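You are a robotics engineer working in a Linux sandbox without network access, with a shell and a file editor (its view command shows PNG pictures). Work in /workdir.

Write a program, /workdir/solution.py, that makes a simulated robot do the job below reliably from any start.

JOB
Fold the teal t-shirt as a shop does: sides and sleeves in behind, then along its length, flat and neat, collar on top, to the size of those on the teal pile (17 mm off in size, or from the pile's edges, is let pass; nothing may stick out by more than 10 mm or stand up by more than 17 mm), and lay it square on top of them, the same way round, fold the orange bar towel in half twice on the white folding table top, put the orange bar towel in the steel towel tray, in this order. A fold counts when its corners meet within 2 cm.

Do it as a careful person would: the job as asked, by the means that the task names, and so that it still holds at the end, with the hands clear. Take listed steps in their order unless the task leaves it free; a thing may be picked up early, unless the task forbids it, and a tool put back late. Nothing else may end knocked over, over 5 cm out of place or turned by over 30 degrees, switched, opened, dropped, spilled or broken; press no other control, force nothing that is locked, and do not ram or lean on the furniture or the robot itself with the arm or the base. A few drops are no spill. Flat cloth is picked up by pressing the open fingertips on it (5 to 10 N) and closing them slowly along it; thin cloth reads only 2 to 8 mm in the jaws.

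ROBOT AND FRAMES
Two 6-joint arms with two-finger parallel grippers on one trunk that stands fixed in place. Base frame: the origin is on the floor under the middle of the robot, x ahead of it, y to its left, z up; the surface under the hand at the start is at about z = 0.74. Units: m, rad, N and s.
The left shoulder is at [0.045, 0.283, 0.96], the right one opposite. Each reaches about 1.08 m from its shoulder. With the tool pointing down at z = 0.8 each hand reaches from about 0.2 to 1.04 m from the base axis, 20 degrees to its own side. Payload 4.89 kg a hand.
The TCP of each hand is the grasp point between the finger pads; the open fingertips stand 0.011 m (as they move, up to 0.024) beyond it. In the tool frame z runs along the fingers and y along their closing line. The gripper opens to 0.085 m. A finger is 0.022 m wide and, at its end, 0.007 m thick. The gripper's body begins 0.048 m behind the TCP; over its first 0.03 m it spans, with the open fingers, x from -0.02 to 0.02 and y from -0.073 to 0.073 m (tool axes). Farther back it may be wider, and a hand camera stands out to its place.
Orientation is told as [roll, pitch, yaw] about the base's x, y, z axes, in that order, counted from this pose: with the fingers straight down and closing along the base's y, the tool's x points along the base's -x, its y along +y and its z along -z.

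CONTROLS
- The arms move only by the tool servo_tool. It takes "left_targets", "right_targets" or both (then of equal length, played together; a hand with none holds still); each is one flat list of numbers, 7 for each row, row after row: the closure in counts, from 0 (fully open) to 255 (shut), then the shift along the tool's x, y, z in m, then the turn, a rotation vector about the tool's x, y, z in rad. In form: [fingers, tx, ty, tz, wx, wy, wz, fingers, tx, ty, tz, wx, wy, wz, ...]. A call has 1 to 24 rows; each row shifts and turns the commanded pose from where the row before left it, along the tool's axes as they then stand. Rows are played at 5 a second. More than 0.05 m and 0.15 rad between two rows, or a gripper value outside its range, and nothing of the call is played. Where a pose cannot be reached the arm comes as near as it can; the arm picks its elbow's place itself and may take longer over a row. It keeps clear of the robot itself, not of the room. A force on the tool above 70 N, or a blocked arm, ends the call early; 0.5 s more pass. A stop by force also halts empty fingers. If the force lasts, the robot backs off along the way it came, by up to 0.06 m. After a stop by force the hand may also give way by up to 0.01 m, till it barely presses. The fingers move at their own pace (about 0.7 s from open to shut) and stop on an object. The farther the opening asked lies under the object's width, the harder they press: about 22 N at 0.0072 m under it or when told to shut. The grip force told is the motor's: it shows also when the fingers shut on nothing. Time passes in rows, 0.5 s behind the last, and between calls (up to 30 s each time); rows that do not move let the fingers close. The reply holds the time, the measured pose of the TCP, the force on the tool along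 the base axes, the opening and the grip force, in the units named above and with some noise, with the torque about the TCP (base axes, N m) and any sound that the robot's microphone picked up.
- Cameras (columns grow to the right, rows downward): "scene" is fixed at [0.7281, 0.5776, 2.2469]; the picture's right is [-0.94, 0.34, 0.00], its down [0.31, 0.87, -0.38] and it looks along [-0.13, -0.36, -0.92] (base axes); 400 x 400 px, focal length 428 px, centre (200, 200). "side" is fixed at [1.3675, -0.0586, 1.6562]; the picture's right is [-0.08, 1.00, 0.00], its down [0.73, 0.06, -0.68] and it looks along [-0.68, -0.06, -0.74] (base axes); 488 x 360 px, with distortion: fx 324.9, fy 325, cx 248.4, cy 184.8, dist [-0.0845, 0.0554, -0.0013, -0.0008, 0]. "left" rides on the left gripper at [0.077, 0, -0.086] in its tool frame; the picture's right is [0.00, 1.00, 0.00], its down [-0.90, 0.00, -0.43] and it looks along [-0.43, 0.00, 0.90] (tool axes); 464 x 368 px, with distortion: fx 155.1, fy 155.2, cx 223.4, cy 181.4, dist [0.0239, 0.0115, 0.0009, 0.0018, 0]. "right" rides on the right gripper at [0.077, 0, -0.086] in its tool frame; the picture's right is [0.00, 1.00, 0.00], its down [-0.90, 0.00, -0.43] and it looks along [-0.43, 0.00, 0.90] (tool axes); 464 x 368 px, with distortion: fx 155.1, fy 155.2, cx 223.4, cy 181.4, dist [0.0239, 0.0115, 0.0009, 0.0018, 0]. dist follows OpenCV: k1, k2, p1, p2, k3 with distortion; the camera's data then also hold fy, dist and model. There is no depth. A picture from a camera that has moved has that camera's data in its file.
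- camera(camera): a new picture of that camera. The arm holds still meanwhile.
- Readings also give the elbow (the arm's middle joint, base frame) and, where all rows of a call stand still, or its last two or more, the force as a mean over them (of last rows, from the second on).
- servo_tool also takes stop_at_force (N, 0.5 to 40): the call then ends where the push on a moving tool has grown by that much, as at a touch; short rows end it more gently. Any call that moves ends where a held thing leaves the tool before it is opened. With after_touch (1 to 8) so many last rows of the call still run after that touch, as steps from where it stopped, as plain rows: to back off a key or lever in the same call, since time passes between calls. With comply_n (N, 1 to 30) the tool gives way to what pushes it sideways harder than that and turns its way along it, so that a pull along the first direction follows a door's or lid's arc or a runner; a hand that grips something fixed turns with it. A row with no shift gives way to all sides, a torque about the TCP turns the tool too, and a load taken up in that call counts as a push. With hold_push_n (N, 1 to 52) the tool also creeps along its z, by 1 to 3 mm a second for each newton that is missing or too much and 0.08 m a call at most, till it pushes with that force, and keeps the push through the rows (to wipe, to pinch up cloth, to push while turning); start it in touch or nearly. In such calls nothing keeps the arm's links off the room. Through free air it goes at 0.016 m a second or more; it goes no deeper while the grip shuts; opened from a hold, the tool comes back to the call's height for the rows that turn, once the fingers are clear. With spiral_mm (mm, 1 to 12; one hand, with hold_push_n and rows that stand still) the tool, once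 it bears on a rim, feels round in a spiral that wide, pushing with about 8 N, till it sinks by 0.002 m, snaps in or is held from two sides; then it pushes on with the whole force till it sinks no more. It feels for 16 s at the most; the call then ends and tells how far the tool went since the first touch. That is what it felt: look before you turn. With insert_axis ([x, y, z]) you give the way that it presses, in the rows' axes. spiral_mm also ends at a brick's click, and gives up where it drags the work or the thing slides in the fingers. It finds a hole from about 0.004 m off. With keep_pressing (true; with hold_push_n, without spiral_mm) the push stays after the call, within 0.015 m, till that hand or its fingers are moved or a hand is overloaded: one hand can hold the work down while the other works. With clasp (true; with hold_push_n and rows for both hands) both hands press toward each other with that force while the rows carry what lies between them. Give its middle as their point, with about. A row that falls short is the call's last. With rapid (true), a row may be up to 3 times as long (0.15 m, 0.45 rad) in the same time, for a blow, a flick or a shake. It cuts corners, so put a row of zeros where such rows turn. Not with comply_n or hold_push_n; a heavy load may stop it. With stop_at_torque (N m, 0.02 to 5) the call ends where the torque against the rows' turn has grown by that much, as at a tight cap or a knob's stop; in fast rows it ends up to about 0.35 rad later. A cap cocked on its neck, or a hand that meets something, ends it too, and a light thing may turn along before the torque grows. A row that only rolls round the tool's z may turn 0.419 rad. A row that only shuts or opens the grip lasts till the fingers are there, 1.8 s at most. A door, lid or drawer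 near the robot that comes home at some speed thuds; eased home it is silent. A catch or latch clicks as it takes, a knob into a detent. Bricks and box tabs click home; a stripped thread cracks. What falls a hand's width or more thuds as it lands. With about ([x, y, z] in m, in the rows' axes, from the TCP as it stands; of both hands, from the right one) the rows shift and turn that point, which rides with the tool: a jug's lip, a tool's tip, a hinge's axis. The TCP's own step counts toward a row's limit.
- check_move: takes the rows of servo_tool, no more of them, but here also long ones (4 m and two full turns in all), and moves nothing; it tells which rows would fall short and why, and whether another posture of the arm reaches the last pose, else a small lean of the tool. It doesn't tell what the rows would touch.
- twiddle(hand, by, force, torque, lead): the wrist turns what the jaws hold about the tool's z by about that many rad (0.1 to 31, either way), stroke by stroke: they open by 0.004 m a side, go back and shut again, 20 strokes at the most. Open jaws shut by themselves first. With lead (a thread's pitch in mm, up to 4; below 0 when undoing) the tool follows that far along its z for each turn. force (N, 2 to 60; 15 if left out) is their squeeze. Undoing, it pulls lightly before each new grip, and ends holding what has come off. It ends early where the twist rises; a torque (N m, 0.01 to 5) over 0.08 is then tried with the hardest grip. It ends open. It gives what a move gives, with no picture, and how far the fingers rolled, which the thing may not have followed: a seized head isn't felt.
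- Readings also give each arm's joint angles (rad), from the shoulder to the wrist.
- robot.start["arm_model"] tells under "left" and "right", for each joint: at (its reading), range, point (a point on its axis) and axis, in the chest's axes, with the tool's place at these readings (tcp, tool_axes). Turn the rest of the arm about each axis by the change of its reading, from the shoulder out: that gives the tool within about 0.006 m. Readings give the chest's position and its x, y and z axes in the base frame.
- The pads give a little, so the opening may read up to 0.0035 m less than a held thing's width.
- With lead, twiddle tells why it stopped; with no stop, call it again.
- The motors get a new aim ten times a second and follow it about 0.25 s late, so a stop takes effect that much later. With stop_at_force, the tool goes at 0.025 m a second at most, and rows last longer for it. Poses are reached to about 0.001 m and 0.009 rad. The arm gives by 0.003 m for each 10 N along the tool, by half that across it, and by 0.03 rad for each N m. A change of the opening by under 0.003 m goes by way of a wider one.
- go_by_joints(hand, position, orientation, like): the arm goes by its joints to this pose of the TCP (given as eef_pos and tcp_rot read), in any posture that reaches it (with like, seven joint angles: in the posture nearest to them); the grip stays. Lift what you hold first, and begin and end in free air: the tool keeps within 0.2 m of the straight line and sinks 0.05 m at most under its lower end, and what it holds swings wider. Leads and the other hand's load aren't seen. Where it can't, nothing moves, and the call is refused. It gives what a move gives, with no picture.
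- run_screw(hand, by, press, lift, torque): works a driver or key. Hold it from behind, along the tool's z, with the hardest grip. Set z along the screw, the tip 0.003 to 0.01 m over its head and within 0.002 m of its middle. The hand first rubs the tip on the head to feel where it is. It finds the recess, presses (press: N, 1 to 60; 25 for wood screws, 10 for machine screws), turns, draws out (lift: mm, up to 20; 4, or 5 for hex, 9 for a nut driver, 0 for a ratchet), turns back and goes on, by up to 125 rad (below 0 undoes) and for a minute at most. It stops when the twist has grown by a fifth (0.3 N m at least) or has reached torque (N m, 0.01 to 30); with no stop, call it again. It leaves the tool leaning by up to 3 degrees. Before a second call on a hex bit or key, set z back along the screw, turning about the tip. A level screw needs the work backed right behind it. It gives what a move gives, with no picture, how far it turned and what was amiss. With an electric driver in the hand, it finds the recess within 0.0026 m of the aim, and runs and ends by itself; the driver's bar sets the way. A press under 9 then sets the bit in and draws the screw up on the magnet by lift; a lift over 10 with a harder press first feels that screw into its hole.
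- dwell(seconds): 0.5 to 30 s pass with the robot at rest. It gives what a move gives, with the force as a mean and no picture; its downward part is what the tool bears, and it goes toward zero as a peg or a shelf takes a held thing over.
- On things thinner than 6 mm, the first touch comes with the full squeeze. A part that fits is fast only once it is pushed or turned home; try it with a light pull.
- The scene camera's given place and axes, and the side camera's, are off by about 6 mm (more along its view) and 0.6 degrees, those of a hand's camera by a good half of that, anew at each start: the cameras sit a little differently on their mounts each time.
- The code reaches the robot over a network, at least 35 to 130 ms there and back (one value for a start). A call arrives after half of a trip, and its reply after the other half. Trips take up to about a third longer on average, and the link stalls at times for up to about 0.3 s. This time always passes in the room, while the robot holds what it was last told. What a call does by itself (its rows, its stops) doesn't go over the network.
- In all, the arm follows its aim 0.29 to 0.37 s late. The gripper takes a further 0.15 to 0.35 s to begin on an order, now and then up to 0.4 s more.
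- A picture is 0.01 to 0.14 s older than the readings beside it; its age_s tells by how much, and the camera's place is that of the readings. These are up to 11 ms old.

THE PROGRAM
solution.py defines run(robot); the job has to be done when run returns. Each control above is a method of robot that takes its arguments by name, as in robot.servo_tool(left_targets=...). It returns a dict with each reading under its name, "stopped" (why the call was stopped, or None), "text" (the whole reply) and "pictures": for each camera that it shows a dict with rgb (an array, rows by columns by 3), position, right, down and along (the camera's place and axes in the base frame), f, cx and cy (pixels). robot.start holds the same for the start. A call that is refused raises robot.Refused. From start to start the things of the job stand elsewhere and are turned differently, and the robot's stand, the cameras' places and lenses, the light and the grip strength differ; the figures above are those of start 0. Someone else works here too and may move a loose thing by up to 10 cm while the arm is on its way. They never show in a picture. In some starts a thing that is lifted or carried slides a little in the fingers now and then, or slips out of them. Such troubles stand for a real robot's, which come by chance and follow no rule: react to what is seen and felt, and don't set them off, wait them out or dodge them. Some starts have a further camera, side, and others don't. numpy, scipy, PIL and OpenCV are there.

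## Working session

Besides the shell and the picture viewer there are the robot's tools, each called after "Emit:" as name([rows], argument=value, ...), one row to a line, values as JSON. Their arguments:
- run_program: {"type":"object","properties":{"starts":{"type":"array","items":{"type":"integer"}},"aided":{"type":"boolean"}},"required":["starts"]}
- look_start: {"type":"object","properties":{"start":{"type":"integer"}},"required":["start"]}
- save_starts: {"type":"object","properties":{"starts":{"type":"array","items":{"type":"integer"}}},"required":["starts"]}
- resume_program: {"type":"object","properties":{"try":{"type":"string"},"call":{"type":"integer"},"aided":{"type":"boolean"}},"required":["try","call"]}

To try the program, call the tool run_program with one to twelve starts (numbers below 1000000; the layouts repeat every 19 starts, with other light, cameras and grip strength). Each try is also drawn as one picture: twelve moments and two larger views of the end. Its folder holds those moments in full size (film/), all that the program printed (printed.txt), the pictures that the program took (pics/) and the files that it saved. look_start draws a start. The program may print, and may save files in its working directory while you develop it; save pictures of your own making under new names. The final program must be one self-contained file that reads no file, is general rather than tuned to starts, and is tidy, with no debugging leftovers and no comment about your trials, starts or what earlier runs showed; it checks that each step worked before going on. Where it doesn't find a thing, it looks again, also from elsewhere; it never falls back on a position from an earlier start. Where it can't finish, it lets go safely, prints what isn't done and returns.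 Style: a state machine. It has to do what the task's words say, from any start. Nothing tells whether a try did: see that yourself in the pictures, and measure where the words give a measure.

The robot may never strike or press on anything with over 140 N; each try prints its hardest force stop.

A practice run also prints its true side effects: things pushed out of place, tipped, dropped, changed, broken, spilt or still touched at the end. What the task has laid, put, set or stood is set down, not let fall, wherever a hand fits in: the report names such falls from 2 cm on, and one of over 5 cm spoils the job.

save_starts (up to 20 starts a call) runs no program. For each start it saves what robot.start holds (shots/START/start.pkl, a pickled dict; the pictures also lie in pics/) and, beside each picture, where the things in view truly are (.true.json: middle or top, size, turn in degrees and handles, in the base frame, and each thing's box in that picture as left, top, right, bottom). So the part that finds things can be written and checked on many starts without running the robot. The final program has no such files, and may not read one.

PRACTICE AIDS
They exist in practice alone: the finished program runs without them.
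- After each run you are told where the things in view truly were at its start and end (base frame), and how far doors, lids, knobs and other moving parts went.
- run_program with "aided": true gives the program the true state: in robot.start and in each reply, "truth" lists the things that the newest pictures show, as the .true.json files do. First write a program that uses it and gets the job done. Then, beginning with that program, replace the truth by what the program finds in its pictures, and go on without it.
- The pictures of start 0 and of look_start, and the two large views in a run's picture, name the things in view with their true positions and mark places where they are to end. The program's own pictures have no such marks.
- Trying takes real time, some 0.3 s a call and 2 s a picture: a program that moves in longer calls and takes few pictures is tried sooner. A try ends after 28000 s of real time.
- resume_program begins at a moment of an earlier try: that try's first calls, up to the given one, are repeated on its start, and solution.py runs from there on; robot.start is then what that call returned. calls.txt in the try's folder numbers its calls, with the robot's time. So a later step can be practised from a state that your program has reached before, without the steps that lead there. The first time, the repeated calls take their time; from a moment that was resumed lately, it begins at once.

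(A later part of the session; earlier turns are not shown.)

Emit:
run_program(starts=[0,13,12,7,14,6,10,8,1,2,4,9], aided=true)

```text
start 0: the program ran to its end; ended at 157 s after 62 calls; force stops 0; side effects: none; picture: runs/005_start0/film.png
truly, at the start (base frame, m): teal t-shirt middle [0.689, 0.05, 0.742]; orange bar towel middle [0.774, -0.39, 0.741]; white folding table top top [0.62, 0.05, 0.74], turned 90.0 degrees; towel tray top [0.432, 0.435, 0.744], turned -90.0 degrees; folded teal t-shirt middle [0.74, 0.412, 0.771], turned 119.0 degrees; folded teal t-shirt middle [0.738, 0.423, 0.75], turned 116.0 degrees; steel towel tray middle [0.432, 0.435, 0.75], turned -90.0 degrees
truly, at the end (base frame, m): teal t-shirt middle [0.765, 0.4, 0.797]; orange bar towel middle [0.774, -0.39, 0.741]; white folding table top top [0.62, 0.05, 0.74], turned 90.0 degrees; towel tray top [0.432, 0.435, 0.744], turned -90.0 degrees; steel towel tray middle [0.432, 0.435, 0.75], turned -90.0 degrees; folded teal t-shirt middle [0.74, 0.412, 0.771], turned 119.0 degrees; folded teal t-shirt middle [0.738, 0.423, 0.75], turned 116.0 degrees
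.2
laid t=44.3 real=378  | l [0.549, -0.151, 0.767, 0.089, 0.011, 0.015] w4.2 f6 Fz-0.1 | r [0.901, -0.12, 0.771, 0.087, -0.027, -0.018] w3.9 f5 Fz0.8
away t=47.3 real=412  | l [0.549, -0.162, 0.862, 0.09, 0.028, 0.052] w19.7 f0 Fz0.3 | r [0.901, -0.13, 0.864, 0.088, -0.069, -0.041] w19.9 f0 Fz-0.5
   survey [ 0.7066 -0.0134] bias [-0.0019 -0.0027] area [0.1245, 0.123] [np.True_, np.True_]
   TRUTH [0.697, -0.03, 0.744] [[0.564, 0.188, 0.742], [0.516, -0.156, 0.758], [0.935, -0.134, 0.752], [0.917, 0.129, 0.742]] 0.764
   half [ 0.9313 -0.0393] ang 185.2 err 0.0033 0.0077 edge [0.0987 0.0994] seam [-0.1677 -0.1709]
pinch t=74.8 real=497  | r [0.888, 0.049, 0.744, 0.092, -0.175, -0.018] w0.9 f22 Fz5.7 | l [0.535, 0.014, 0.743, 0.089, -0.008, -0.001] w4.0 f22 Fz7.8
laid t=80.7 real=666  | l [0.535, 0.003, 0.77, 0.094, -0.011, -0.031] w3.5 f22 Fz0.2 | r [0.888, 0.038, 0.769, 0.088, -0.123, -0.067] w0.3 f22 Fz0.4
away t=83.7 real=698  | l [0.534, 0.011, 0.866, 0.094, -0.011, -0.031] w20.8 f0 Fz-0.4 | r [0.883, 0.044, 0.863, 0.088, -0.158, -0.081] w19.8 f0 Fz-1.0
   survey [ 0.7075 -0.0653] bias [-0.0015 -0.0023] area [0.0744, 0.0739] [np.True_, np.True_]
   TRUTH [0.69, -0.074, 0.75] [[0.503, 0.018, 0.75], [0.519, -0.166, 0.753], [0.93, -0.126, 0.742], [0.911, 0.042, 0.742]] 0.776
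   strip [ 0.9339 -0.0509] ang 183.5 err 0.0067 0.0211 e1 [0.0832 0.0954] e2 [-0.0899 -0.0873]
   delta 0.09 turn 25.5
pinch t=118.0 real=957  | l [0.718, 0.005, 0.743, -1.501, -0.002, 0.005] w6.4 f4 Fz7.2 | r [0.726, -0.132, 0.745, 1.63, -0.003, -0.0] w6.6 f19 Fz5.9
up t=120.5 real=1017  | l [0.717, 0.007, 1.029, -1.501, -0.002, -0.004] w3.8 f22 Fz-0.6 | r [0.726, -0.133, 1.028, 1.63, -0.003, 0.004] w6.6 f19 Fz-1.0
over t=124.2 real=1118  | l [0.548, 0.327, 1.031, -1.059, 0.001, 0.003] w3.8 f22 Fz0.6 | r [0.618, 0.206, 1.029, 2.075, -0.001, 0.003] w6.6 f18 Fz0.1
laid t=127.8 real=1274  | l [0.751, 0.443, 0.815, -1.059, 0.001, 0.003] w3.8 f22 Fz0.5 | r [0.823, 0.321, 0.815, 2.079, -0.49, -0.511] w6.1 f17 Fz0.9
away t=130.7 real=1343  | r [0.807, 0.304, 0.903, 2.079, -0.492, -0.514] w25.4 f0 Fz-0.3
dragged t=137.5 real=1468  | l [0.792, 0.525, 0.814, -1.059, 0.001, 0.003] w3.8 f22 Fz-0.2
away t=140.4 real=1512  | l [0.8, 0.529, 0.909, -1.059, 0.001, 0.003] w25.5 f0 Fz0.3
   survey [0.7525 0.4046] bias [-0.0021 -0.0029] area [0.0458, 0.046] [np.False_, np.True_]
   TRUTH [0.765, 0.4, 0.797] [[0.623, 0.446, 0.79], [0.721, 0.271, 0.8], [0.887, 0.392, 0.802], [0.794, 0.542, 0.805]] 0.824

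start 13: the program ran to its end; ended at 154 s after 62 calls; force stops 0; side effects: none; picture: runs/005_start13/film.png
truly, at the start (base frame, m): teal t-shirt middle [0.689, 0.1, 0.742]; orange bar towel middle [0.77, -0.373, 0.741]; white folding table top top [0.62, 0.1, 0.74], turned 90.0 degrees; towel tray top [0.503, 0.538, 0.744], turned 88.0 degrees; folded teal t-shirt middle [0.76, 0.492, 0.771], turned 90.0 degrees; folded teal t-shirt middle [0.761, 0.502, 0.75], turned 87.0 degrees; steel towel tray middle [0.503, 0.538, 0.75], turned 88.0 degrees
truly, at the end (base frame, m): teal t-shirt middle [0.788, 0.488, 0.793]; orange bar towel middle [0.77, -0.373, 0.741]; white folding table top top [0.62, 0.1, 0.74], turned 90.0 degrees; towel tray top [0.503, 0.538, 0.744], turned 88.0 degrees; steel towel tray middle [0.503, 0.538, 0.75], turned 88.0 degrees; folded teal t-shirt middle [0.76, 0.492, 0.771], turned 90.0 degrees; folded teal t-shirt middle [0.761, 0.502, 0.75], turned 87.0 degrees
 w3.0 f20 Fz6.9
laid t=42.6 real=333  | l [0.904, -0.067, 0.768, 0.096, -0.208, 0.124] w3.6 f14 Fz0.4 | r [0.548, -0.101, 0.77, 0.092, -0.0, 0.002] w3.0 f20 Fz-0.5
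away t=46.1 real=368  | l [0.896, -0.072, 0.862, 0.096, -0.233, 0.137] w19.7 f0 Fz0.6 | r [0.546, -0.11, 0.865, 0.092, -0.0, 0.002] w20.4 f0 Fz-0.8
   survey [0.7069 0.0361] bias [-0.001  -0.0011] area [0.1239, 0.1224] [np.True_, np.True_]
   TRUTH [0.698, 0.02, 0.744] [[0.563, 0.237, 0.742], [0.532, -0.127, 0.747], [0.937, -0.084, 0.753], [0.916, 0.182, 0.742]] 0.762
   half [0.9315 0.0142] ang 186.5 err 0.0037 0.0107 edge [0.0994 0.0976] seam [-0.1678 -0.1726]
pinch t=75.2 real=508  | l [0.888, 0.101, 0.742, 0.094, -0.0, 0.004] w2.9 f21 Fz6.9 | r [0.534, 0.062, 0.743, 0.091, -0.005, 0.004] w4.0 f21 Fz6.7
laid t=80.2 real=672  | l [0.888, 0.089, 0.768, 0.096, -0.084, 0.049] w2.9 f20 Fz0.0 | r [0.534, 0.051, 0.769, 0.092, -0.002, 0.004] w3.5 f20 Fz0.0
away t=83.6 real=709  | l [0.885, 0.102, 0.863, 0.096, -0.084, 0.049] w19.8 f0 Fz-0.3 | r [0.533, 0.062, 0.863, 0.092, -0.002, 0.004] w20.6 f0 Fz0.9
   survey [ 0.7179 -0.0075] bias [-0.0017 -0.0014] area [0.0777, 0.0778] [np.True_, np.True_]
   TRUTH [0.702, -0.009, 0.747] [[0.497, 0.062, 0.75], [0.533, -0.124, 0.752], [0.939, -0.078, 0.744], [0.916, 0.107, 0.76]] 0.765
   strip [0.9322 0.0176] ang 186.8 err 0.0039 0.0154 e1 [0.0913 0.0926] e2 [-0.0874 -0.094 ]
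   delta 0.11 turn -6.8
pinch t=112.3 real=880  | l [0.714, 0.062, 0.745, -1.447, -0.009, 0.001] w8.1 f16 Fz6.9 | r [0.731, -0.075, 0.745, 1.688, -0.001, -0.005] w6.6 f17 Fz7.1
up t=114.9 real=942  | l [0.713, 0.062, 1.029, -1.447, -0.005, -0.001] w7.8 f16 Fz0.0 | r [0.731, -0.075, 1.029, 1.688, 0.003, -0.004] w6.1 f16 Fz-0.6
over t=120.2 real=1090  | l [0.535, 0.5, 1.03, -1.56, -0.002, -0.01] w7.8 f16 Fz0.2 | r [0.536, 0.362, 1.029, 1.573, -0.133, -0.203] w6.1 f16 Fz-1.0
laid t=124.0 real=1245  | l [0.77, 0.501, 0.815, -1.569, -0.002, -0.0] w7.8 f17 Fz-0.6 | r [0.772, 0.36, 0.815, 1.571, -0.426, -0.504] w6.1 f16 Fz0.0
away t=127.2 real=1322  | r [0.758, 0.346, 0.9, 1.571, -0.427, -0.506] w24.7 f0 Fz0.1
dragged t=134.8 real=1481  | l [0.861, 0.565, 0.817, -1.569, -0.002, -0.0] w7.8 f17 Fz-0.2
away t=138.0 real=1531  | l [0.87, 0.564, 0.912, -1.567, -0.003, -0.0] w24.7 f0 Fz0.0
   survey [0.777  0.4927] bias [-0.0017 -0.0016] area [0.0444, 0.045] [np.True_, np.True_]
   TRUTH [0.788, 0.488, 0.793] [[0.681, 0.598, 0.794], [0.69, 0.392, 0.804], [0.89, 0.404, 0.785], [0.88, 0.584, 0.809]] 0.82

start 12: the program ran to its end; ended at 157 s after 62 calls; force stops 0; side effects: none; picture: runs/005_start12/film.png
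truly, at the start (base frame, m): teal t-shirt middle [0.639, 0.05, 0.742]; orange bar towel middle [0.684, -0.429, 0.741]; white folding table top top [0.57, 0.05, 0.74], turned 90.0 degrees; towel tray top [0.419, 0.468, 0.744], turned 23.0 degrees; folded teal t-shirt middle [0.732, 0.397, 0.771], turned 88.0 degrees; folded teal t-shirt middle [0.733, 0.407, 0.75], turned 86.0 degrees; steel towel tray middle [0.419, 0.468, 0.75], turned 23.0 degrees
truly, at the end (base frame, m): teal t-shirt middle [0.743, 0.393, 0.795]; orange bar towel middle [0.684, -0.429, 0.741]; white folding table top top [0.57, 0.05, 0.74], turned 90.0 degrees; towel tray top [0.419, 0.468, 0.744], turned 23.0 degrees; steel towel tray middle [0.419, 0.468, 0.75], turned 23.0 degrees; folded teal t-shirt middle [0.733, 0.407, 0.75], turned 86.0 degrees
6.9
laid t=41.7 real=306  | l [0.495, -0.15, 0.769, 0.087, -0.002, 0.003] w3.5 f23 Fz-0.1 | r [0.85, -0.12, 0.77, 0.089, -0.023, -0.009] w3.8 f23 Fz-1.1
away t=45.0 real=347  | l [0.496, -0.159, 0.863, 0.087, 0.006, 0.011] w19.6 f0 Fz-0.3 | r [0.849, -0.128, 0.864, 0.089, -0.029, -0.019] w20.1 f0 Fz-0.2
   survey [ 0.6547 -0.015 ] bias [ 0.0006 -0.0025] area [0.1187, 0.1177] [np.True_, np.True_]
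   TRUTH [0.645, -0.032, 0.744] [[0.509, 0.183, 0.742], [0.469, -0.172, 0.75], [0.885, -0.138, 0.751], [0.863, 0.129, 0.742]] 0.761
   half [ 0.8786 -0.0404] ang 185.3 err 0.0024 0.0092 edge [0.0958 0.0944] seam [-0.167  -0.1672]
pinch t=76.4 real=536  | r [0.834, 0.05, 0.742, 0.089, -0.009, -0.003] w3.8 f5 Fz6.1 | l [0.481, 0.022, 0.742, 0.093, -0.005, 0.004] w3.5 f23 Fz8.2
laid t=81.5 real=702  | l [0.482, 0.01, 0.77, 0.092, 0.009, 0.011] w3.0 f23 Fz-0.2 | r [0.835, 0.038, 0.768, 0.087, -0.016, -0.006] w3.5 f4 Fz-0.6
away t=85.0 real=729  | l [0.481, 0.02, 0.866, 0.092, 0.009, 0.011] w20.1 f0 Fz0.1 | r [0.834, 0.048, 0.866, 0.087, -0.031, -0.019] w20.4 f0 Fz0.9
   survey [ 0.667  -0.0564] bias [ 0.0001 -0.0027] area [0.0771, 0.0778] [np.True_, np.True_]
   TRUTH [0.65, -0.057, 0.746] [[0.453, 0.02, 0.756], [0.482, -0.175, 0.742], [0.889, -0.134, 0.743], [0.864, 0.058, 0.752]] 0.761
   strip [ 0.894  -0.0374] ang 184.8 err 0.0047 0.0209 e1 [0.0906 0.0962] e2 [-0.09   -0.0963]
   delta 0.01 turn -6.8
pinch t=117.0 real=958  | l [0.675, 0.019, 0.744, -1.48, -0.005, 0.003] w8.0 f7 Fz6.6 | r [0.688, -0.126, 0.744, 1.653, -0.004, -0.0] w5.4 f15 Fz6.6
up t=119.6 real=1048  | l [0.676, 0.018, 1.029, -1.48, -0.003, 0.002] w8.0 f7 Fz-0.8 | r [0.689, -0.126, 1.027, 1.653, -0.002, -0.0] w5.1 f14 Fz0.2
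over t=124.4 real=1208  | l [0.586, 0.472, 1.031, -1.595, -0.004, -0.002] w7.5 f7 Fz-0.3 | r [0.589, 0.324, 1.031, 1.541, -0.142, -0.199] w5.1 f14 Fz0.6
laid t=128.2 real=1319  | l [0.821, 0.464, 0.814, -1.597, -0.0, -0.004] w7.5 f7 Fz1.0 | r [0.821, 0.315, 0.817, 1.534, -0.484, -0.51] w5.1 f14 Fz-0.2
away t=131.6 real=1379  | r [0.807, 0.301, 0.903, 1.535, -0.484, -0.508] w24.8 f0 Fz0.1
dragged t=137.7 real=1498  | l [0.829, 0.47, 0.815, -1.595, -0.002, -0.004] w7.5 f7 Fz0.0
away t=140.8 real=1533  | l [0.839, 0.47, 0.91, -1.595, -0.002, -0.004] w24.5 f0 Fz0.0
   survey [0.7349 0.3952] bias [ 0.0007 -0.0035] area [0.0468, 0.047] [np.True_, np.True_]
   TRUTH [0.743, 0.393, 0.795] [[0.633, 0.508, 0.782], [0.636, 0.285, 0.772], [0.843, 0.301, 0.795], [0.84, 0.487, 0.816]] 0.819

start 7: the program ran to its end; ended at 154 s after 58 calls; force stops 0; side effects: none; picture: runs/005_start7/film.png
truly, at the start (base frame, m): teal t-shirt middle [0.661, -0.05, 0.742]; orange bar towel middle [0.634, 0.403, 0.741]; white folding table top top [0.73, -0.05, 0.74], turned -90.0 degrees; towel tray top [0.846, -0.523, 0.744], turned 116.0 degrees; folded teal t-shirt middle [0.549, -0.399, 0.771], turned -81.0 degrees; folded teal t-shirt middle [0.551, -0.402, 0.75], turned -84.0 degrees
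truly, at the end (base frame, m): teal t-shirt middle [0.521, -0.406, 0.794]; orange bar towel middle [0.634, 0.403, 0.741]; white folding table top top [0.73, -0.05, 0.74], turned -90.0 degrees; towel tray top [0.846, -0.523, 0.744], turned 116.0 degrees; folded teal t-shirt middle [0.549, -0.399, 0.771], turned -81.0 degrees; folded teal t-shirt middle [0.551, -0.402, 0.75], turned -84.0 degrees
inch t=36.5 real=148  | r [0.459, 0.033, 0.742, 0.084, 0.0, -0.002] w3.1 f18 Fz6.3 | l [0.813, 0.058, 0.742, 0.084, -0.005, 0.004] w3.6 f20 Fz5.8
laid t=40.3 real=253  | l [0.805, 0.149, 0.766, 0.084, -0.002, 0.002] w3.6 f18 Fz0.7 | r [0.45, 0.123, 0.769, 0.084, 0.004, 0.0] w3.1 f18 Fz0.0
away t=43.3 real=276  | l [0.803, 0.159, 0.864, 0.084, -0.002, 0.002] w19.6 f0 Fz0.7 | r [0.449, 0.13, 0.863, 0.084, 0.004, 0.0] w19.7 f0 Fz0.4
   survey [0.6448 0.0158] bias [ 0.0022 -0.0022] area [0.1226, 0.1237] [np.True_, np.True_]
   TRUTH [0.654, 0.033, 0.744] [[0.788, -0.184, 0.742], [0.83, 0.17, 0.748], [0.419, 0.154, 0.746], [0.435, -0.127, 0.742]] 0.763
   half [0.4228 0.0426] ang 4.7 err 0.0040 0.0143 edge [0.1068 0.0943] seam [-0.169 -0.17 ]
pinch t=70.5 real=391  | r [0.464, -0.033, 0.742, 0.087, -0.005, 0.002] w2.7 f21 Fz6.7 | l [0.82, -0.023, 0.742, 0.082, -0.004, 0.002] w4.0 f19 Fz7.3
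laid t=75.2 real=537  | l [0.818, -0.012, 0.766, 0.082, -0.0, -0.0] w2.9 f18 Fz0.1 | r [0.461, -0.021, 0.769, 0.087, -0.002, -0.002] w2.7 f20 Fz0.0
away t=78.5 real=567  | l [0.82, -0.022, 0.863, 0.082, -0.002, 0.002] w20.3 f0 Fz0.4 | r [0.462, -0.03, 0.862, 0.087, -0.002, -0.002] w19.7 f0 Fz0.1
   survey [0.6337 0.0615] bias [ 0.0019 -0.002 ] area [0.08, 0.08] [np.True_, np.True_]
   TRUTH [0.65, 0.062, 0.746] [[0.847, -0.023, 0.755], [0.829, 0.165, 0.749], [0.414, 0.149, 0.744], [0.432, -0.045, 0.751]] 0.762
   strip [0.4171 0.0521] ang 2.5 err 0.0029 0.0126 e1 [0.0936 0.0949] e2 [-0.0931 -0.095 ]
   delta 0.0 turn 6.5
pinch t=111.9 real=882  | l [0.628, 0.128, 0.745, -1.529, -0.002, 0.004] w8.9 f7 Fz6.8 | r [0.63, -0.002, 0.745, 1.623, -0.002, -0.005] w8.2 f7 Fz6.4
up t=114.5 real=947  | l [0.629, 0.13, 1.031, -1.527, -0.0, 0.002] w7.4 f4 Fz-0.7 | r [0.629, -0.002, 1.031, 1.623, 0.0, -0.005] w7.5 f6 Fz0.3
over t=119.0 real=1081  | l [0.666, -0.311, 1.031, -1.412, -0.233, 0.28] w7.4 f4 Fz-0.4 | r [0.691, -0.441, 1.031, 1.73, -0.002, -0.002] w7.5 f6 Fz0.1
laid t=122.8 real=1214  | l [0.437, -0.349, 0.816, -1.411, 0.025, 0.05] w7.4 f4 Fz0.2 | r [0.457, -0.48, 0.816, 1.733, -0.019, -0.033] w7.5 f6 Fz-0.1
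away t=126.1 real=1272  | l [0.427, -0.349, 0.912, -1.411, 0.025, 0.05] w25.5 f0 Fz-0.3 | r [0.446, -0.483, 0.911, 1.735, -0.02, -0.041] w25.5 f0 Fz0.3
   survey [ 0.5305 -0.4038] bias [ 0.0016 -0.0017] area [0.045, 0.0456] [np.True_, np.True_]
   TRUTH [0.521, -0.406, 0.794] [[0.643, -0.495, 0.78], [0.607, -0.283, 0.791], [0.413, -0.323, 0.798], [0.439, -0.508, 0.794]] 0.817

start 14: the program ran to its end; ended at 161 s after 62 calls; force stops 0; side effects: none; picture: runs/005_start14/film.png
truly, at the start (base frame, m): teal t-shirt middle [0.739, -0.001, 0.742]; orange bar towel middle [0.775, -0.437, 0.741]; white folding table top top [0.67, 0.0, 0.74], turned 90.0 degrees; towel tray top [0.553, 0.425, 0.744], turned 3.0 degrees; folded teal t-shirt middle [0.873, 0.297, 0.771], turned 91.0 degrees; steel towel tray middle [0.553, 0.425, 0.75], turned 3.0 degrees; folded teal t-shirt middle [0.874, 0.306, 0.75], turned 88.0 degrees
truly, at the end (base frame, m): teal t-shirt middle [0.897, 0.293, 0.794]; orange bar towel middle [0.775, -0.437, 0.741]; white folding table top top [0.67, 0.0, 0.74], turned 90.0 degrees; towel tray top [0.553, 0.425, 0.744], turned 3.0 degrees; steel towel tray middle [0.553, 0.425, 0.75], turned 3.0 degrees
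d t=46.3 real=388  | l [0.598, -0.202, 0.769, 0.092, 0.017, 0.041] w4.5 f3 Fz0.1 | r [0.95, -0.17, 0.767, 0.089, -0.126, -0.058] w3.9 f19 Fz0.3
away t=49.7 real=422  | l [0.6, -0.209, 0.865, 0.094, 0.029, 0.064] w19.5 f0 Fz0.7 | r [0.947, -0.182, 0.862, 0.091, -0.147, -0.072] w19.3 f0 Fz0.2
   survey [ 0.7561 -0.064 ] bias [0.0009 0.0023] area [0.125, 0.1237] [np.True_, np.True_]
   TRUTH [0.746, -0.08, 0.744] [[0.612, 0.136, 0.742], [0.571, -0.218, 0.756], [0.985, -0.186, 0.752], [0.965, 0.08, 0.742]] 0.761
   half [ 0.9804 -0.0888] ang 185.4 err 0.0035 0.0076 edge [0.1014 0.0974] seam [-0.1685 -0.1707]
pinch t=82.6 real=614  | r [0.936, -0.004, 0.745, 0.092, -0.255, -0.022] w4.9 f3 Fz7.6 | l [0.584, -0.035, 0.742, 0.093, -0.003, -0.002] w4.6 f3 Fz6.2
laid t=88.1 real=820  | l [0.585, -0.046, 0.768, 0.091, 0.063, 0.001] w3.5 f24 Fz-0.4 | r [0.936, -0.017, 0.767, 0.088, -0.205, -0.073] w3.0 f24 Fz-0.1
away t=91.3 real=858  | l [0.587, -0.036, 0.863, 0.091, 0.063, 0.001] w20.1 f0 Fz0.1 | r [0.929, -0.009, 0.862, 0.088, -0.228, -0.087] w20.0 f0 Fz-0.4
   survey [ 0.7656 -0.1092] bias [0.0003 0.002 ] area [0.0791, 0.0793] [np.True_, np.True_]
   TRUTH [0.749, -0.111, 0.747] [[0.55, -0.036, 0.752], [0.574, -0.221, 0.751], [0.986, -0.177, 0.742], [0.966, 0.004, 0.747]] 0.763
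   strip [ 0.9845 -0.089 ] ang 185.3 err 0.0029 0.0065 e1 [0.089  0.0945] e2 [-0.089  -0.0937]
   delta 0.07 turn -4.3
pinch t=120.7 real=1001  | l [0.768, -0.049, 0.745, -1.475, -0.008, 0.066] w7.3 f19 Fz6.3 | r [0.778, -0.169, 0.745, 1.669, -0.001, -0.065] w7.1 f20 Fz8.1
up t=123.3 real=1078  | l [0.767, -0.049, 1.027, -1.473, -0.004, 0.065] w7.3 f19 Fz1.5 | r [0.778, -0.17, 1.028, 1.667, 0.009, -0.062] w7.1 f19 Fz-0.5
over t=127.6 real=1230  | l [0.677, 0.319, 1.03, -1.546, -0.001, 0.031] w7.3 f19 Fz-0.4 | r [0.683, 0.197, 1.031, 1.592, -0.068, -0.101] w7.1 f20 Fz0.1
laid t=131.4 real=1356  | l [0.912, 0.323, 0.809, -1.55, -0.0, -0.0] w7.3 f20 Fz0.8 | r [0.917, 0.201, 0.811, 1.591, -0.532, -0.423] w7.1 f19 Fz-1.2
away t=134.6 real=1425  | r [0.899, 0.187, 0.898, 1.59, -0.532, -0.425] w25.2 f0 Fz0.7
dragged t=141.4 real=1586  | l [0.972, 0.36, 0.809, -1.548, -0.042, 0.006] w7.3 f20 Fz-0.4
away t=144.6 real=1623  | l [0.98, 0.36, 0.904, -1.548, -0.14, 0.004] w25.1 f0 Fz0.4
   survey [0.8904 0.2944] bias [0.0002 0.0009] area [0.0447, 0.0453] [np.True_, np.True_]
   TRUTH [0.897, 0.293, 0.794] [[0.784, 0.392, 0.788], [0.798, 0.193, 0.783], [0.997, 0.208, 0.803], [0.992, 0.387, 0.802]] 0.816

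start 6: the program ran to its end; ended at 159 s after 62 calls; force stops 0; side effects: none; picture: runs/005_start6/film.png
truly, at the start (base frame, m): teal t-shirt middle [0.689, 0.05, 0.742]; orange bar towel middle [0.761, -0.377, 0.741]; white folding table top top [0.62, 0.05, 0.74], turned 90.0 degrees; towel tray top [0.437, 0.504, 0.744], turned 108.0 degrees; folded teal t-shirt middle [0.774, 0.404, 0.771], turned 82.0 degrees; folded teal t-shirt middle [0.777, 0.418, 0.75], turned 80.0 degrees; steel towel tray middle [0.437, 0.504, 0.75], turned 108.0 degrees
truly, at the end (base frame, m): teal t-shirt middle [0.794, 0.396, 0.794]; orange bar towel middle [0.761, -0.377, 0.741]; white folding table top top [0.62, 0.05, 0.74], turned 90.0 degrees; towel tray top [0.437, 0.504, 0.744], turned 108.0 degrees; steel towel tray middle [0.437, 0.504, 0.75], turned 108.0 degrees; folded teal t-shirt middle [0.774, 0.404, 0.771], turned 82.0 degrees; folded teal t-shirt middle [0.777, 0.418, 0.75], turned 80.0 degrees
.7 f28 Fz6.0
laid t=41.6 real=319  | l [0.55, -0.151, 0.769, 0.093, 0.013, 0.015] w3.7 f28 Fz0.4 | r [0.9, -0.118, 0.767, 0.091, -0.029, -0.023] w3.4 f28 Fz-0.6
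away t=45.2 real=372  | l [0.55, -0.161, 0.863, 0.094, 0.03, 0.05] w20.6 f0 Fz-0.3 | r [0.901, -0.128, 0.865, 0.09, -0.067, -0.044] w19.3 f0 Fz0.0
   survey [ 0.7059 -0.0126] bias [0.0003 0.0045] area [0.1224, 0.1211] [np.True_, np.True_]
   TRUTH [0.696, -0.03, 0.744] [[0.561, 0.187, 0.742], [0.488, -0.128, 0.744], [0.935, -0.134, 0.751], [0.915, 0.132, 0.742]] 0.768
   half [ 0.93   -0.0366] ang 185.7 err 0.0033 0.0084 edge [0.0989 0.0979] seam [-0.1681 -0.1705]
pinch t=78.2 real=637  | r [0.885, 0.053, 0.744, 0.093, -0.172, -0.018] w1.8 f27 Fz7.5 | l [0.534, 0.014, 0.742, 0.091, -0.002, -0.0] w5.1 f3 Fz7.1
laid t=83.4 real=818  | l [0.534, 0.002, 0.769, 0.094, 0.017, 0.021] w3.4 f28 Fz-1.0 | r [0.886, 0.041, 0.769, 0.093, -0.116, -0.072] w1.8 f26 Fz-0.5
away t=86.6 real=864  | l [0.533, 0.014, 0.864, 0.094, 0.017, 0.021] w19.9 f0 Fz1.3 | r [0.88, 0.048, 0.863, 0.093, -0.153, -0.096] w19.7 f0 Fz-0.6
   survey [ 0.7162 -0.0563] bias [0.0001 0.0039] area [0.0806, 0.0811] [np.True_, np.True_]
   TRUTH [0.699, -0.059, 0.747] [[0.497, 0.011, 0.753], [0.524, -0.172, 0.757], [0.936, -0.128, 0.742], [0.909, 0.065, 0.748]] 0.765
   strip [ 0.9319 -0.0289] ang 187.2 err 0.0031 0.0113 e1 [0.0966 0.0955] e2 [-0.0964 -0.0953]
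   delta 0.03 turn -15.2
pinch t=116.6 real=1053  | l [0.712, 0.018, 0.745, -1.442, -0.007, 0.001] w7.1 f17 Fz5.8 | r [0.729, -0.128, 0.744, 1.698, -0.004, -0.005] w6.2 f17 Fz7.6
up t=119.2 real=1167  | l [0.711, 0.019, 1.029, -1.442, -0.004, 0.001] w6.7 f16 Fz-1.1 | r [0.73, -0.129, 1.028, 1.698, -0.002, -0.002] w6.2 f17 Fz0.5
over t=125.0 real=1319  | l [0.625, 0.481, 1.03, -1.707, 0.0, 0.002] w6.7 f16 Fz-1.5 | r [0.604, 0.335, 1.032, 1.435, -0.176, -0.243] w6.2 f17 Fz-0.1
laid t=129.8 real=1416  | l [0.857, 0.45, 0.815, -1.707, 0.0, 0.003] w6.7 f16 Fz0.0 | r [0.836, 0.302, 0.815, 1.432, -0.487, -0.496] w6.2 f17 Fz0.1
away t=133.2 real=1481  | r [0.82, 0.286, 0.902, 1.433, -0.49, -0.499] w24.6 f0 Fz-0.5
dragged t=139.6 real=1598  | l [0.883, 0.465, 0.813, -1.707, 0.002, 0.003] w6.7 f17 Fz0.3
away t=142.7 real=1632  | l [0.894, 0.464, 0.909, -1.707, 0.0, 0.003] w25.0 f0 Fz0.9
   survey [0.787  0.4011] bias [0.0005 0.0036] area [0.0455, 0.0458] [np.True_, np.True_]
   TRUTH [0.794, 0.396, 0.794] [[0.677, 0.31, 0.784], [0.877, 0.29, 0.792], [0.904, 0.479, 0.812], [0.7, 0.517, 0.8]] 0.817

start 10: the program ran to its end; ended at 159 s after 58 calls; force stops 0; side effects: none; picture: runs/005_start10/film.png
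truly, at the start (base frame, m): teal t-shirt middle [0.661, -0.05, 0.742]; orange bar towel middle [0.637, 0.411, 0.741]; white folding table top top [0.73, -0.05, 0.74], turned -90.0 degrees; towel tray top [0.906, -0.454, 0.744], turned 64.0 degrees; folded teal t-shirt middle [0.565, -0.38, 0.771], turned -75.0 degrees; folded teal t-shirt middle [0.567, -0.383, 0.75], turned -77.0 degrees
truly, at the end (base frame, m): teal t-shirt middle [0.533, -0.379, 0.797]; orange bar towel middle [0.637, 0.411, 0.741]; white folding table top top [0.73, -0.05, 0.74], turned -90.0 degrees; towel tray top [0.906, -0.454, 0.744], turned 64.0 degrees; folded teal t-shirt middle [0.565, -0.38, 0.771], turned -75.0 degrees; folded teal t-shirt middle [0.567, -0.383, 0.75], turned -77.0 degrees
, 0.003] w3.3 f27 Fz8.0
laid t=45.4 real=386  | l [0.802, 0.149, 0.763, 0.089, -0.004, 0.003] w3.3 f26 Fz0.3 | r [0.449, 0.117, 0.764, 0.094, 0.002, 0.0] w1.4 f27 Fz-0.2
away t=48.3 real=416  | l [0.801, 0.159, 0.858, 0.089, -0.002, 0.001] w20.1 f0 Fz-0.3 | r [0.447, 0.127, 0.859, 0.094, 0.004, 0.0] w20.5 f0 Fz0.4
   survey [0.6507 0.0063] bias [-0.0032 -0.0021] area [0.1138, 0.114] [np.True_, np.True_]
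   TRUTH [0.661, 0.02, 0.746] [[0.792, -0.19, 0.742], [0.832, 0.162, 0.759], [0.421, 0.115, 0.742], [0.447, -0.132, 0.742]] 0.768
   half [0.4234 0.0311] ang 5.4 err 0.0042 0.0127 edge [0.0895 0.0947] seam [-0.1649 -0.1618]
pinch t=73.4 real=495 stopped in row 6 (right hand): the held thing left the tool; the commanded pose is now the measured one | r [0.466, -0.067, 0.743, 0.096, -0.003, -0.003] w4.0 f1 Fz1.4 | l [0.822, -0.027, 0.743, 0.094, -0.004, 0.002] w0.0 f0 Fz2.4
laid t=78.2 real=556  | l [0.821, -0.019, 0.764, 0.094, -0.004, -0.0] w0.0 f22 Fz0.1 | r [0.468, -0.059, 0.764, 0.098, 0.002, -0.005] w0.1 f26 Fz-0.2
away t=81.2 real=580  | l [0.821, -0.029, 0.86, 0.094, -0.004, 0.002] w19.8 f0 Fz-0.5 | r [0.468, -0.069, 0.857, 0.096, 0.0, -0.003] w20.3 f0 Fz0.0
   survey [0.6304 0.0397] bias [-0.0034 -0.0013] area [0.0752, 0.076] [np.False_, np.False_]
   TRUTH [0.622, 0.049, 0.75] [[0.795, -0.026, 0.744], [0.825, 0.146, 0.746], [0.42, 0.116, 0.742], [0.451, -0.058, 0.747]] 0.793
   strip [0.3945 0.0281] ang 4.7 err 0.0214 0.0656 e1 [0.0849 0.1   ] e2 [-0.0777 -0.0972]
   delta 0.0 turn 10.3
pinch t=114.1 real=808  | l [0.603, 0.115, 0.744, -1.489, -0.004, 0.009] w7.7 f7 Fz7.6 | r [0.613, -0.023, 0.742, 1.658, 0.0, -0.005] w3.1 f26 Fz6.8
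up t=116.7 real=854  | l [0.601, 0.117, 1.029, -1.489, -0.002, 0.003] w6.0 f3 Fz-0.1 | r [0.613, -0.024, 1.029, 1.658, 0.004, -0.003] w3.1 f26 Fz0.8
over t=121.9 real=932  | l [0.675, -0.278, 1.034, -1.31, -0.198, 0.226] w6.0 f3 Fz-1.0 | r [0.713, -0.411, 1.031, 1.838, -0.001, 0.005] w3.1 f26 Fz-0.4
laid t=125.8 real=1019  | l [0.448, -0.338, 0.818, -1.31, 0.032, 0.061] w6.0 f3 Fz-1.0 | r [0.484, -0.475, 0.815, 1.833, -0.02, -0.044] w3.1 f25 Fz0.5
away t=129.8 real=1118  | l [0.441, -0.34, 0.913, -1.31, 0.032, 0.061] w24.7 f0 Fz-1.1 | r [0.475, -0.479, 0.91, 1.833, -0.02, -0.044] w25.3 f0 Fz-0.5
   survey [ 0.5496 -0.3807] bias [-0.003  -0.0014] area [0.0437, 0.0452] [np.True_, np.True_]
   TRUTH [0.533, -0.379, 0.797] [[0.651, -0.459, 0.783], [0.621, -0.256, 0.782], [0.421, -0.311, 0.798], [0.515, -0.546, 0.745]] 0.851

start 8: the program ran to its end; ended at 158 s after 62 calls; force stops 0; side effects: none; picture: runs/005_start8/film.png
truly, at the start (base frame, m): teal t-shirt middle [0.639, 0.0, 0.742]; orange bar towel middle [0.68, -0.456, 0.741]; white folding table top top [0.57, 0.0, 0.74], turned 90.0 degrees; towel tray top [0.426, 0.453, 0.744], turned -144.0 degrees; folded teal t-shirt middle [0.738, 0.384, 0.771], turned 106.0 degrees; folded teal t-shirt middle [0.736, 0.386, 0.75], turned 103.0 degrees
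truly, at the end (base frame, m): teal t-shirt middle [0.766, 0.378, 0.791]; orange bar towel middle [0.68, -0.456, 0.741]; white folding table top top [0.57, 0.0, 0.74], turned 90.0 degrees; towel tray top [0.426, 0.453, 0.744], turned -144.0 degrees; steel towel tray middle [0.426, 0.453, 0.75], turned -144.0 degrees; folded teal t-shirt middle [0.738, 0.384, 0.771], turned 106.0 degrees; folded teal t-shirt middle [0.736, 0.386, 0.75], turned 103.0 degrees
4 f20 Fz5.4
laid t=43.5 real=337  | l [0.499, -0.203, 0.768, 0.082, -0.002, 0.002] w3.4 f20 Fz0.3 | r [0.848, -0.169, 0.768, 0.086, 0.002, 0.002] w5.1 f3 Fz-0.8
away t=46.8 real=367  | l [0.499, -0.21, 0.864, 0.084, 0.012, 0.027] w19.6 f0 Fz-0.2 | r [0.851, -0.18, 0.864, 0.085, -0.032, -0.01] w19.5 f0 Fz0.5
   survey [ 0.6523 -0.0643] bias [ 0.0053 -0.0009] area [0.1235, 0.1222] [np.True_, np.True_]
   TRUTH [0.644, -0.081, 0.745] [[0.507, 0.133, 0.742], [0.471, -0.216, 0.754], [0.884, -0.182, 0.752], [0.861, 0.082, 0.742]] 0.764
   half [ 0.8773 -0.0875] ang 185.9 err 0.0028 0.0061 edge [0.0974 0.0982] seam [-0.1673 -0.1698]
pinch t=77.0 real=530  | r [0.832, 0.003, 0.742, 0.08, -0.005, -0.0] w2.7 f7 Fz7.6 | l [0.48, -0.04, 0.742, 0.085, -0.005, 0.007] w3.3 f21 Fz8.5
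laid t=82.3 real=623  | l [0.481, -0.05, 0.77, 0.086, 0.01, 0.018] w3.3 f20 Fz0.2 | r [0.835, -0.009, 0.769, 0.082, -0.024, -0.007] w2.7 f6 Fz-1.2
away t=85.3 real=665  | l [0.481, -0.04, 0.864, 0.086, 0.009, 0.018] w20.1 f0 Fz-0.9 | r [0.83, 0.002, 0.862, 0.082, -0.018, -0.009] w19.8 f0 Fz0.7
   survey [ 0.6641 -0.1025] bias [ 0.0054 -0.001 ] area [0.0826, 0.0827] [np.True_, np.True_]
   TRUTH [0.647, -0.105, 0.747] [[0.446, -0.041, 0.76], [0.471, -0.211, 0.756], [0.884, -0.172, 0.752], [0.859, 0.019, 0.742]] 0.768
   strip [ 0.8796 -0.0801] ang 185.9 err 0.0029 0.0105 e1 [0.0972 0.0964] e2 [-0.0971 -0.0957]
   delta 0.09 turn 10.1
pinch t=117.7 real=924  | l [0.66, -0.034, 0.744, -1.466, -0.005, 0.009] w8.2 f7 Fz6.9 | r [0.676, -0.17, 0.744, 1.674, -0.009, 0.001] w8.8 f7 Fz6.3
up t=120.1 real=990  | l [0.658, -0.034, 1.027, -1.466, -0.003, 0.005] w8.1 f6 Fz-1.1 | r [0.674, -0.171, 1.027, 1.674, -0.004, 0.002] w7.8 f6 Fz1.0
over t=124.9 real=1128  | l [0.53, 0.342, 1.029, -1.288, 0.004, 0.001] w8.1 f6 Fz0.0 | r [0.573, 0.214, 1.03, 1.846, -0.003, -0.003] w7.8 f5 Fz-0.4
laid t=129.4 real=1252  | l [0.758, 0.411, 0.825, -1.29, -0.003, 0.002] w8.1 f6 Fz-0.7 | r [0.797, 0.277, 0.826, 1.851, -0.312, -0.31] w7.5 f5 Fz-0.3
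away t=132.4 real=1305  | r [0.785, 0.267, 0.918, 1.851, -0.312, -0.31] w24.5 f0 Fz-0.5
dragged t=139.2 real=1433  | l [0.814, 0.479, 0.825, -1.29, -0.003, 0.002] w8.1 f6 Fz0.2
away t=142.2 real=1458  | l [0.824, 0.482, 0.919, -1.288, -0.001, 0.003] w24.7 f0 Fz-0.3
   survey [0.7578 0.3806] bias [ 0.0047 -0.0011] area [0.0469, 0.0473] [np.True_, np.True_]
   TRUTH [0.766, 0.378, 0.791] [[0.63, 0.443, 0.795], [0.716, 0.248, 0.776], [0.89, 0.328, 0.8], [0.822, 0.507, 0.802]] 0.815

start 1: the program ran to its end; ended at 88 s after 31 calls; force stops 0; side effects: bar towel is still touched; picture: runs/005_start1/film.png
truly, at the start (base frame, m): teal t-shirt middle [0.661, -0.05, 0.742]; orange bar towel middle [0.619, 0.413, 0.741]; white folding table top top [0.73, -0.05, 0.74], turned -90.0 degrees; towel tray top [0.885, -0.49, 0.744], turned 56.0 degrees; folded teal t-shirt middle [0.581, -0.372, 0.771], turned -100.0 degrees; folded teal t-shirt middle [0.577, -0.384, 0.75], turned -103.0 degrees
truly, at the end (base frame, m): teal t-shirt middle [0.494, -0.457, 0.793]; orange bar towel middle [0.673, 0.031, 0.743]; white folding table top top [0.73, -0.05, 0.74], turned -90.0 degrees; towel tray top [0.885, -0.49, 0.744], turned 56.0 degrees; folded teal t-shirt middle [0.581, -0.372, 0.771], turned -100.0 degrees; folded teal t-shirt middle [0.577, -0.384, 0.75], turned -103.0 degrees
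{'towel': 1}
pinch t=19.6 real=231  | r [0.662, -0.049, 0.742, -0.004, -0.005, 0.004] w4.6 f6 Fz5.9
away t=28.2 real=440  | r [0.5, -0.45, 0.954, -0.004, 0.002, -0.002] w40.2 f0 Fz-0.4
   survey [0.6196 0.4145] bias [-0.0052 -0.0002] area [0.0823, 0.0822] [np.True_, np.True_]
   TRUTH [0.619, 0.413, 0.741] [[0.801, 0.307, 0.742], [0.769, 0.562, 0.742], [0.435, 0.519, 0.741], [0.47, 0.263, 0.741]] 0.751
   box [0.6198 0.4132] ang 7.1 err 0.0038 0.0101 size 0.3323 0.2464
pressed t=50.7 real=472  | l [0.766, 0.331, 0.742, 0.121, 0.0, -0.004] w0.1 f27 Fz4.5 | r [0.498, 0.297, 0.741, 0.117, -0.003, -0.002] w0.0 f27 Fz4.0
slid t=54.6 real=486  | l [0.806, -0.053, 0.741, 0.122, 0.001, -0.005] w0.1 f27 Fz3.4 | r [0.537, -0.086, 0.742, 0.126, 0.0, -0.003] w0.0 f27 Fz4.2
   survey [0.6591 0.0323] bias [-0.0052 -0.0001] area [0.0832, 0.0833] [np.True_, np.True_]
   TRUTH [0.659, 0.031, 0.741] [[0.84, -0.077, 0.742], [0.809, 0.18, 0.742], [0.475, 0.138, 0.741], [0.508, -0.119, 0.741]] 0.748
   box [0.6591 0.0316] ang 6.9 err 0.0029 0.0066 size 0.3313 0.2506
pinch t=86.3 real=550  | r [0.525, 0.015, 0.742, 0.12, -0.005, -0.004] w0.8 f1 Fz6.1 | l [0.792, 0.047, 0.742, 0.124, -0.004, 0.001] w2.9 f5 Fz8.0
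TROUBLE stopped in row 3 (right hand): the held thing left the tool; the commanded pose is now the measured one t=87.4 real=556 stopped in row 3 (right hand): the held thing left the tool; the commanded pose is now the measured one | l [0.792, 0.049, 0.757, 0.124, 0.005, -0.001] w2.0 f33 Fz-3.0 | r [0.525, 0.014, 0.76, 0.119, 0.002, 0.0] w0.3 f0 Fz-1.7
21]
right_elbow: [0.2649, -0.2863, 1.307]
left joints allow a turn about the tool's z of: [3.491, -2.618]
right joints allow a turn about the tool's z of: [2.618, -3.491]
chest position: [0.0017, 0.0001, 0.9602]
chest axes: [[1.0, -0.0001, -0.0021], [0.0001, 1.0, -0.0002], [0.0021, 0.0002, 1.0]]
stopped in row 3 (right hand): the held thing left the tool; the commanded pose is now the measured one

start 2: the program ran to its end; ended at 53 s after 21 calls; force stops 1, the hardest at 74 N; side effects: bar towel is still touched; picture: runs/005_start2/film.png
truly, at the start (base frame, m): teal t-shirt middle [0.739, -0.05, 0.742]; orange bar towel middle [0.785, -0.514, 0.741]; white folding table top top [0.67, -0.05, 0.74], turned 90.0 degrees; towel tray top [0.543, 0.374, 0.744], turned 8.0 degrees; folded teal t-shirt middle [0.834, 0.295, 0.771], turned 94.0 degrees; folded teal t-shirt middle [0.832, 0.301, 0.75], turned 92.0 degrees; steel towel tray middle [0.543, 0.374, 0.75], turned 8.0 degrees
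truly, at the end (base frame, m): teal t-shirt middle [0.784, 0.459, 0.775]; orange bar towel middle [0.736, -0.135, 0.741]; white folding table top top [0.67, -0.05, 0.74], turned 90.0 degrees; towel tray top [0.543, 0.374, 0.744], turned 8.0 degrees; folded teal t-shirt middle [0.834, 0.295, 0.771], turned 94.0 degrees; folded teal t-shirt middle [0.832, 0.301, 0.75], turned 92.0 degrees; steel towel tray middle [0.543, 0.374, 0.75], turned 8.0 degrees
{'towel': 1, 'one': 1, 'timed': 1, 'rows': 8, 'cross': 1, 'push': 6}
pinch t=13.6 real=112  | l [0.74, -0.05, 0.742, 0.003, -0.002, -0.0] w3.7 f40 Fz7.9
away t=23.4 real=292  | l [0.799, 0.45, 0.953, -0.0, -0.004, 0.004] w40.5 f0 Fz0.1
   survey [ 0.784  -0.5156] bias [0.0003 0.0027] area [0.084, 0.0843] [np.True_, np.True_]
   TRUTH [0.785, -0.514, 0.741] [[0.6, -0.617, 0.742], [0.932, -0.666, 0.741], [0.969, -0.41, 0.741], [0.639, -0.362, 0.742]] 0.75
   box [ 0.7842 -0.5147] ang -8.4 err 0.0026 0.0086 size 0.3366 0.2490
pressed t=48.4 real=324  | l [0.665, -0.396, 0.744, -0.147, -0.238, 0.369] w0.1 f33 Fz5.8 | r [0.931, -0.436, 0.741, -0.143, 0.002, -0.002] w0.3 f32 Fz7.0
TROUBLE stopped in row 17 (left hand): the force on the tool passed its limit at 74 N (the readings are from after the stop); the commanded pose is now the measured one t=52.5 real=342 stopped in row 17 (left hand): the force on the tool passed its limit at 74 N (the readings are from after the stop); the commanded pose is now the measured one | l [0.615, -0.045, 0.746, -0.147, -0.266, 0.44] w0.1 f0 Fz2.6 | r [0.871, -0.065, 0.741, -0.143, -0.003, -0.009] w0.3 f31 Fz1.7
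 z of: [3.316, -2.618]
right joints allow a turn about the tool's z of: [2.618, -3.316]
chest position: [0.0, -0.0004, 0.96]
chest axes: [[1.0, 0.0013, 0.0], [-0.0013, 1.0, 0.0011], [0.0, -0.0011, 1.0]]
stops so far: 1, the hardest at 74 N
stopped in row 17 (left hand): the force on the tool passed its limit at 74 N (the readings are from after the stop); the commanded pose is now the measured one

start 4: the program ran to its end; ended at 86 s after 31 calls; force stops 0; side effects: none; picture: runs/005_start4/film.png
truly, at the start (base frame, m): teal t-shirt middle [0.639, 0.1, 0.742]; orange bar towel middle [0.689, -0.357, 0.741]; white folding table top top [0.57, 0.1, 0.74], turned 90.0 degrees; towel tray top [0.428, 0.576, 0.744], turned 92.0 degrees; folded teal t-shirt middle [0.697, 0.438, 0.771], turned 79.0 degrees; folded teal t-shirt middle [0.7, 0.449, 0.75], turned 76.0 degrees
truly, at the end (base frame, m): teal t-shirt middle [0.801, 0.455, 0.798]; orange bar towel middle [0.662, -0.031, 0.741]; white folding table top top [0.57, 0.1, 0.74], turned 90.0 degrees; towel tray top [0.428, 0.576, 0.744], turned 92.0 degrees
{'towel': 1, 'op': 0.02, 'end': 0.022, 'op2': 0.025, 'dragyaw': 1, 'inset': 0.015}
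pinch t=14.0 real=128  | l [0.639, 0.099, 0.743, 0.003, -0.007, 0.005] w3.7 f22 Fz6.9
away t=22.7 real=375  | l [0.799, 0.449, 0.953, 0.003, -0.002, 0.002] w39.9 f0 Fz-0.3
   survey [ 0.6878 -0.3589] bias [ 0.0017 -0.0019] area [0.0819, 0.0818] [np.True_, np.True_]
   TRUTH [0.689, -0.357, 0.741] [[0.507, -0.464, 0.742], [0.84, -0.505, 0.741], [0.87, -0.249, 0.741], [0.539, -0.209, 0.742]] 0.751
   box [ 0.6879 -0.3573] ang -7.0 err 0.0041 0.0112 size 0.3320 0.2455
pressed t=47.1 real=409  | l [0.565, -0.242, 0.741, -1.693, 0.002, -0.0] w0.0 f19 Fz3.3 | r [0.833, -0.274, 0.741, 1.448, 0.002, -0.002] w0.2 f18 Fz4.8
slid t=50.7 real=420  | l [0.538, 0.085, 0.741, -1.693, 0.0, 0.003] w0.0 f18 Fz4.4 | r [0.806, 0.054, 0.741, 1.447, 0.002, -0.0] w0.2 f18 Fz2.9
   survey [ 0.6609 -0.0335] bias [ 0.0017 -0.0019] area [0.0827, 0.0828] [np.True_, np.True_]
   TRUTH [0.662, -0.032, 0.741] [[0.479, -0.14, 0.742], [0.815, -0.179, 0.741], [0.843, 0.078, 0.741], [0.512, 0.117, 0.742]] 0.749
   box [ 0.6611 -0.0324] ang -6.8 err 0.0034 0.0077 size 0.3305 0.2496
pinch t=84.3 real=473  | l [0.526, -0.017, 0.741, -0.117, -0.005, 0.001] w0.0 f2 Fz8.9 | r [0.795, -0.046, 0.741, -0.112, 0.002, -0.002] w0.0 f2 Fz7.1
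TROUBLE stopped in row 3 (right hand): the held thing left the tool; the commanded pose is now the measured one t=85.5 real=476 stopped in row 3 (right hand): the held thing left the tool; the commanded pose is now the measured one | l [0.527, -0.016, 0.76, -0.117, -0.002, -0.002] w0.0 f1 Fz-1.2 | r [0.795, -0.047, 0.76, -0.114, 0.007, -0.001] w0.0 f2 Fz-0.8
, 1.567, 0.419]
right_elbow: [0.4009, -0.3027, 1.1876]
left joints allow a turn about the tool's z of: [3.491, -2.618]
right joints allow a turn about the tool's z of: [2.618, -3.491]
chest position: [0.0005, -0.0001, 0.9601]
chest axes: [[1.0, 0.0, -0.0006], [0.0, 1.0, 0.0], [0.0006, 0.0, 1.0]]
stopped in row 3 (right hand): the held thing left the tool; the commanded pose is now the measured one

start 9: the program ran to its end; ended at 20 s after 8 calls; force stops 0; side effects: none; picture: runs/005_start9/film.png
truly, at the start (base frame, m): teal t-shirt middle [0.689, 0.1, 0.742]; orange bar towel middle [0.746, -0.328, 0.741]; white folding table top top [0.62, 0.1, 0.74], turned 90.0 degrees; towel tray top [0.491, 0.531, 0.744], turned -64.0 degrees; folded teal t-shirt middle [0.779, 0.421, 0.771], turned 92.0 degrees; folded teal t-shirt middle [0.779, 0.429, 0.75], turned 90.0 degrees
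truly, at the end (base frame, m): teal t-shirt middle [0.69, 0.1, 0.743]; orange bar towel middle [0.746, -0.328, 0.741]; white folding table top top [0.62, 0.1, 0.74], turned 90.0 degrees; towel tray top [0.491, 0.531, 0.744], turned -64.0 degrees; folded teal t-shirt middle [0.779, 0.421, 0.771], turned 92.0 degrees; folded teal t-shirt middle [0.779, 0.429, 0.75], turned 90.0 degrees
{'towel': 1, 'one': 1, 'push': 3, 'inset': 0.035}
pinch t=18.2 real=198  | l [0.69, 0.098, 0.743, 0.003, -0.006, 0.003] w8.7 f3 Fz5.8
TROUBLE stopped in row 4 (left hand): the held thing left the tool; the commanded pose is now the measured one t=19.6 real=227 stopped in row 4 (left hand): the held thing left the tool; the commanded pose is now the measured one | l [0.69, 0.099, 0.817, 0.005, 0.001, -0.002] w0.0 f3 Fz-2.2 | r [0.45, -0.498, 1.019, -0.0, 0.002, -0.0] w85.2 f0 Fz-0.5
1
right_joint angles: [-0.545, -0.26, 0.0, 2.051, 1.789, 1.571, -0.545]
right_elbow: [-0.0336, -0.3576, 1.3711]
left joints allow a turn about the tool's z of: [3.316, -2.618]
chest position: [0.0013, -0.0, 0.96]
chest axes: [[1.0, 0.0002, -0.0013], [-0.0002, 1.0, -0.0002], [0.0013, 0.0002, 1.0]]
stopped in row 4 (left hand): the held thing left the tool; the commanded pose is now the measured one
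```

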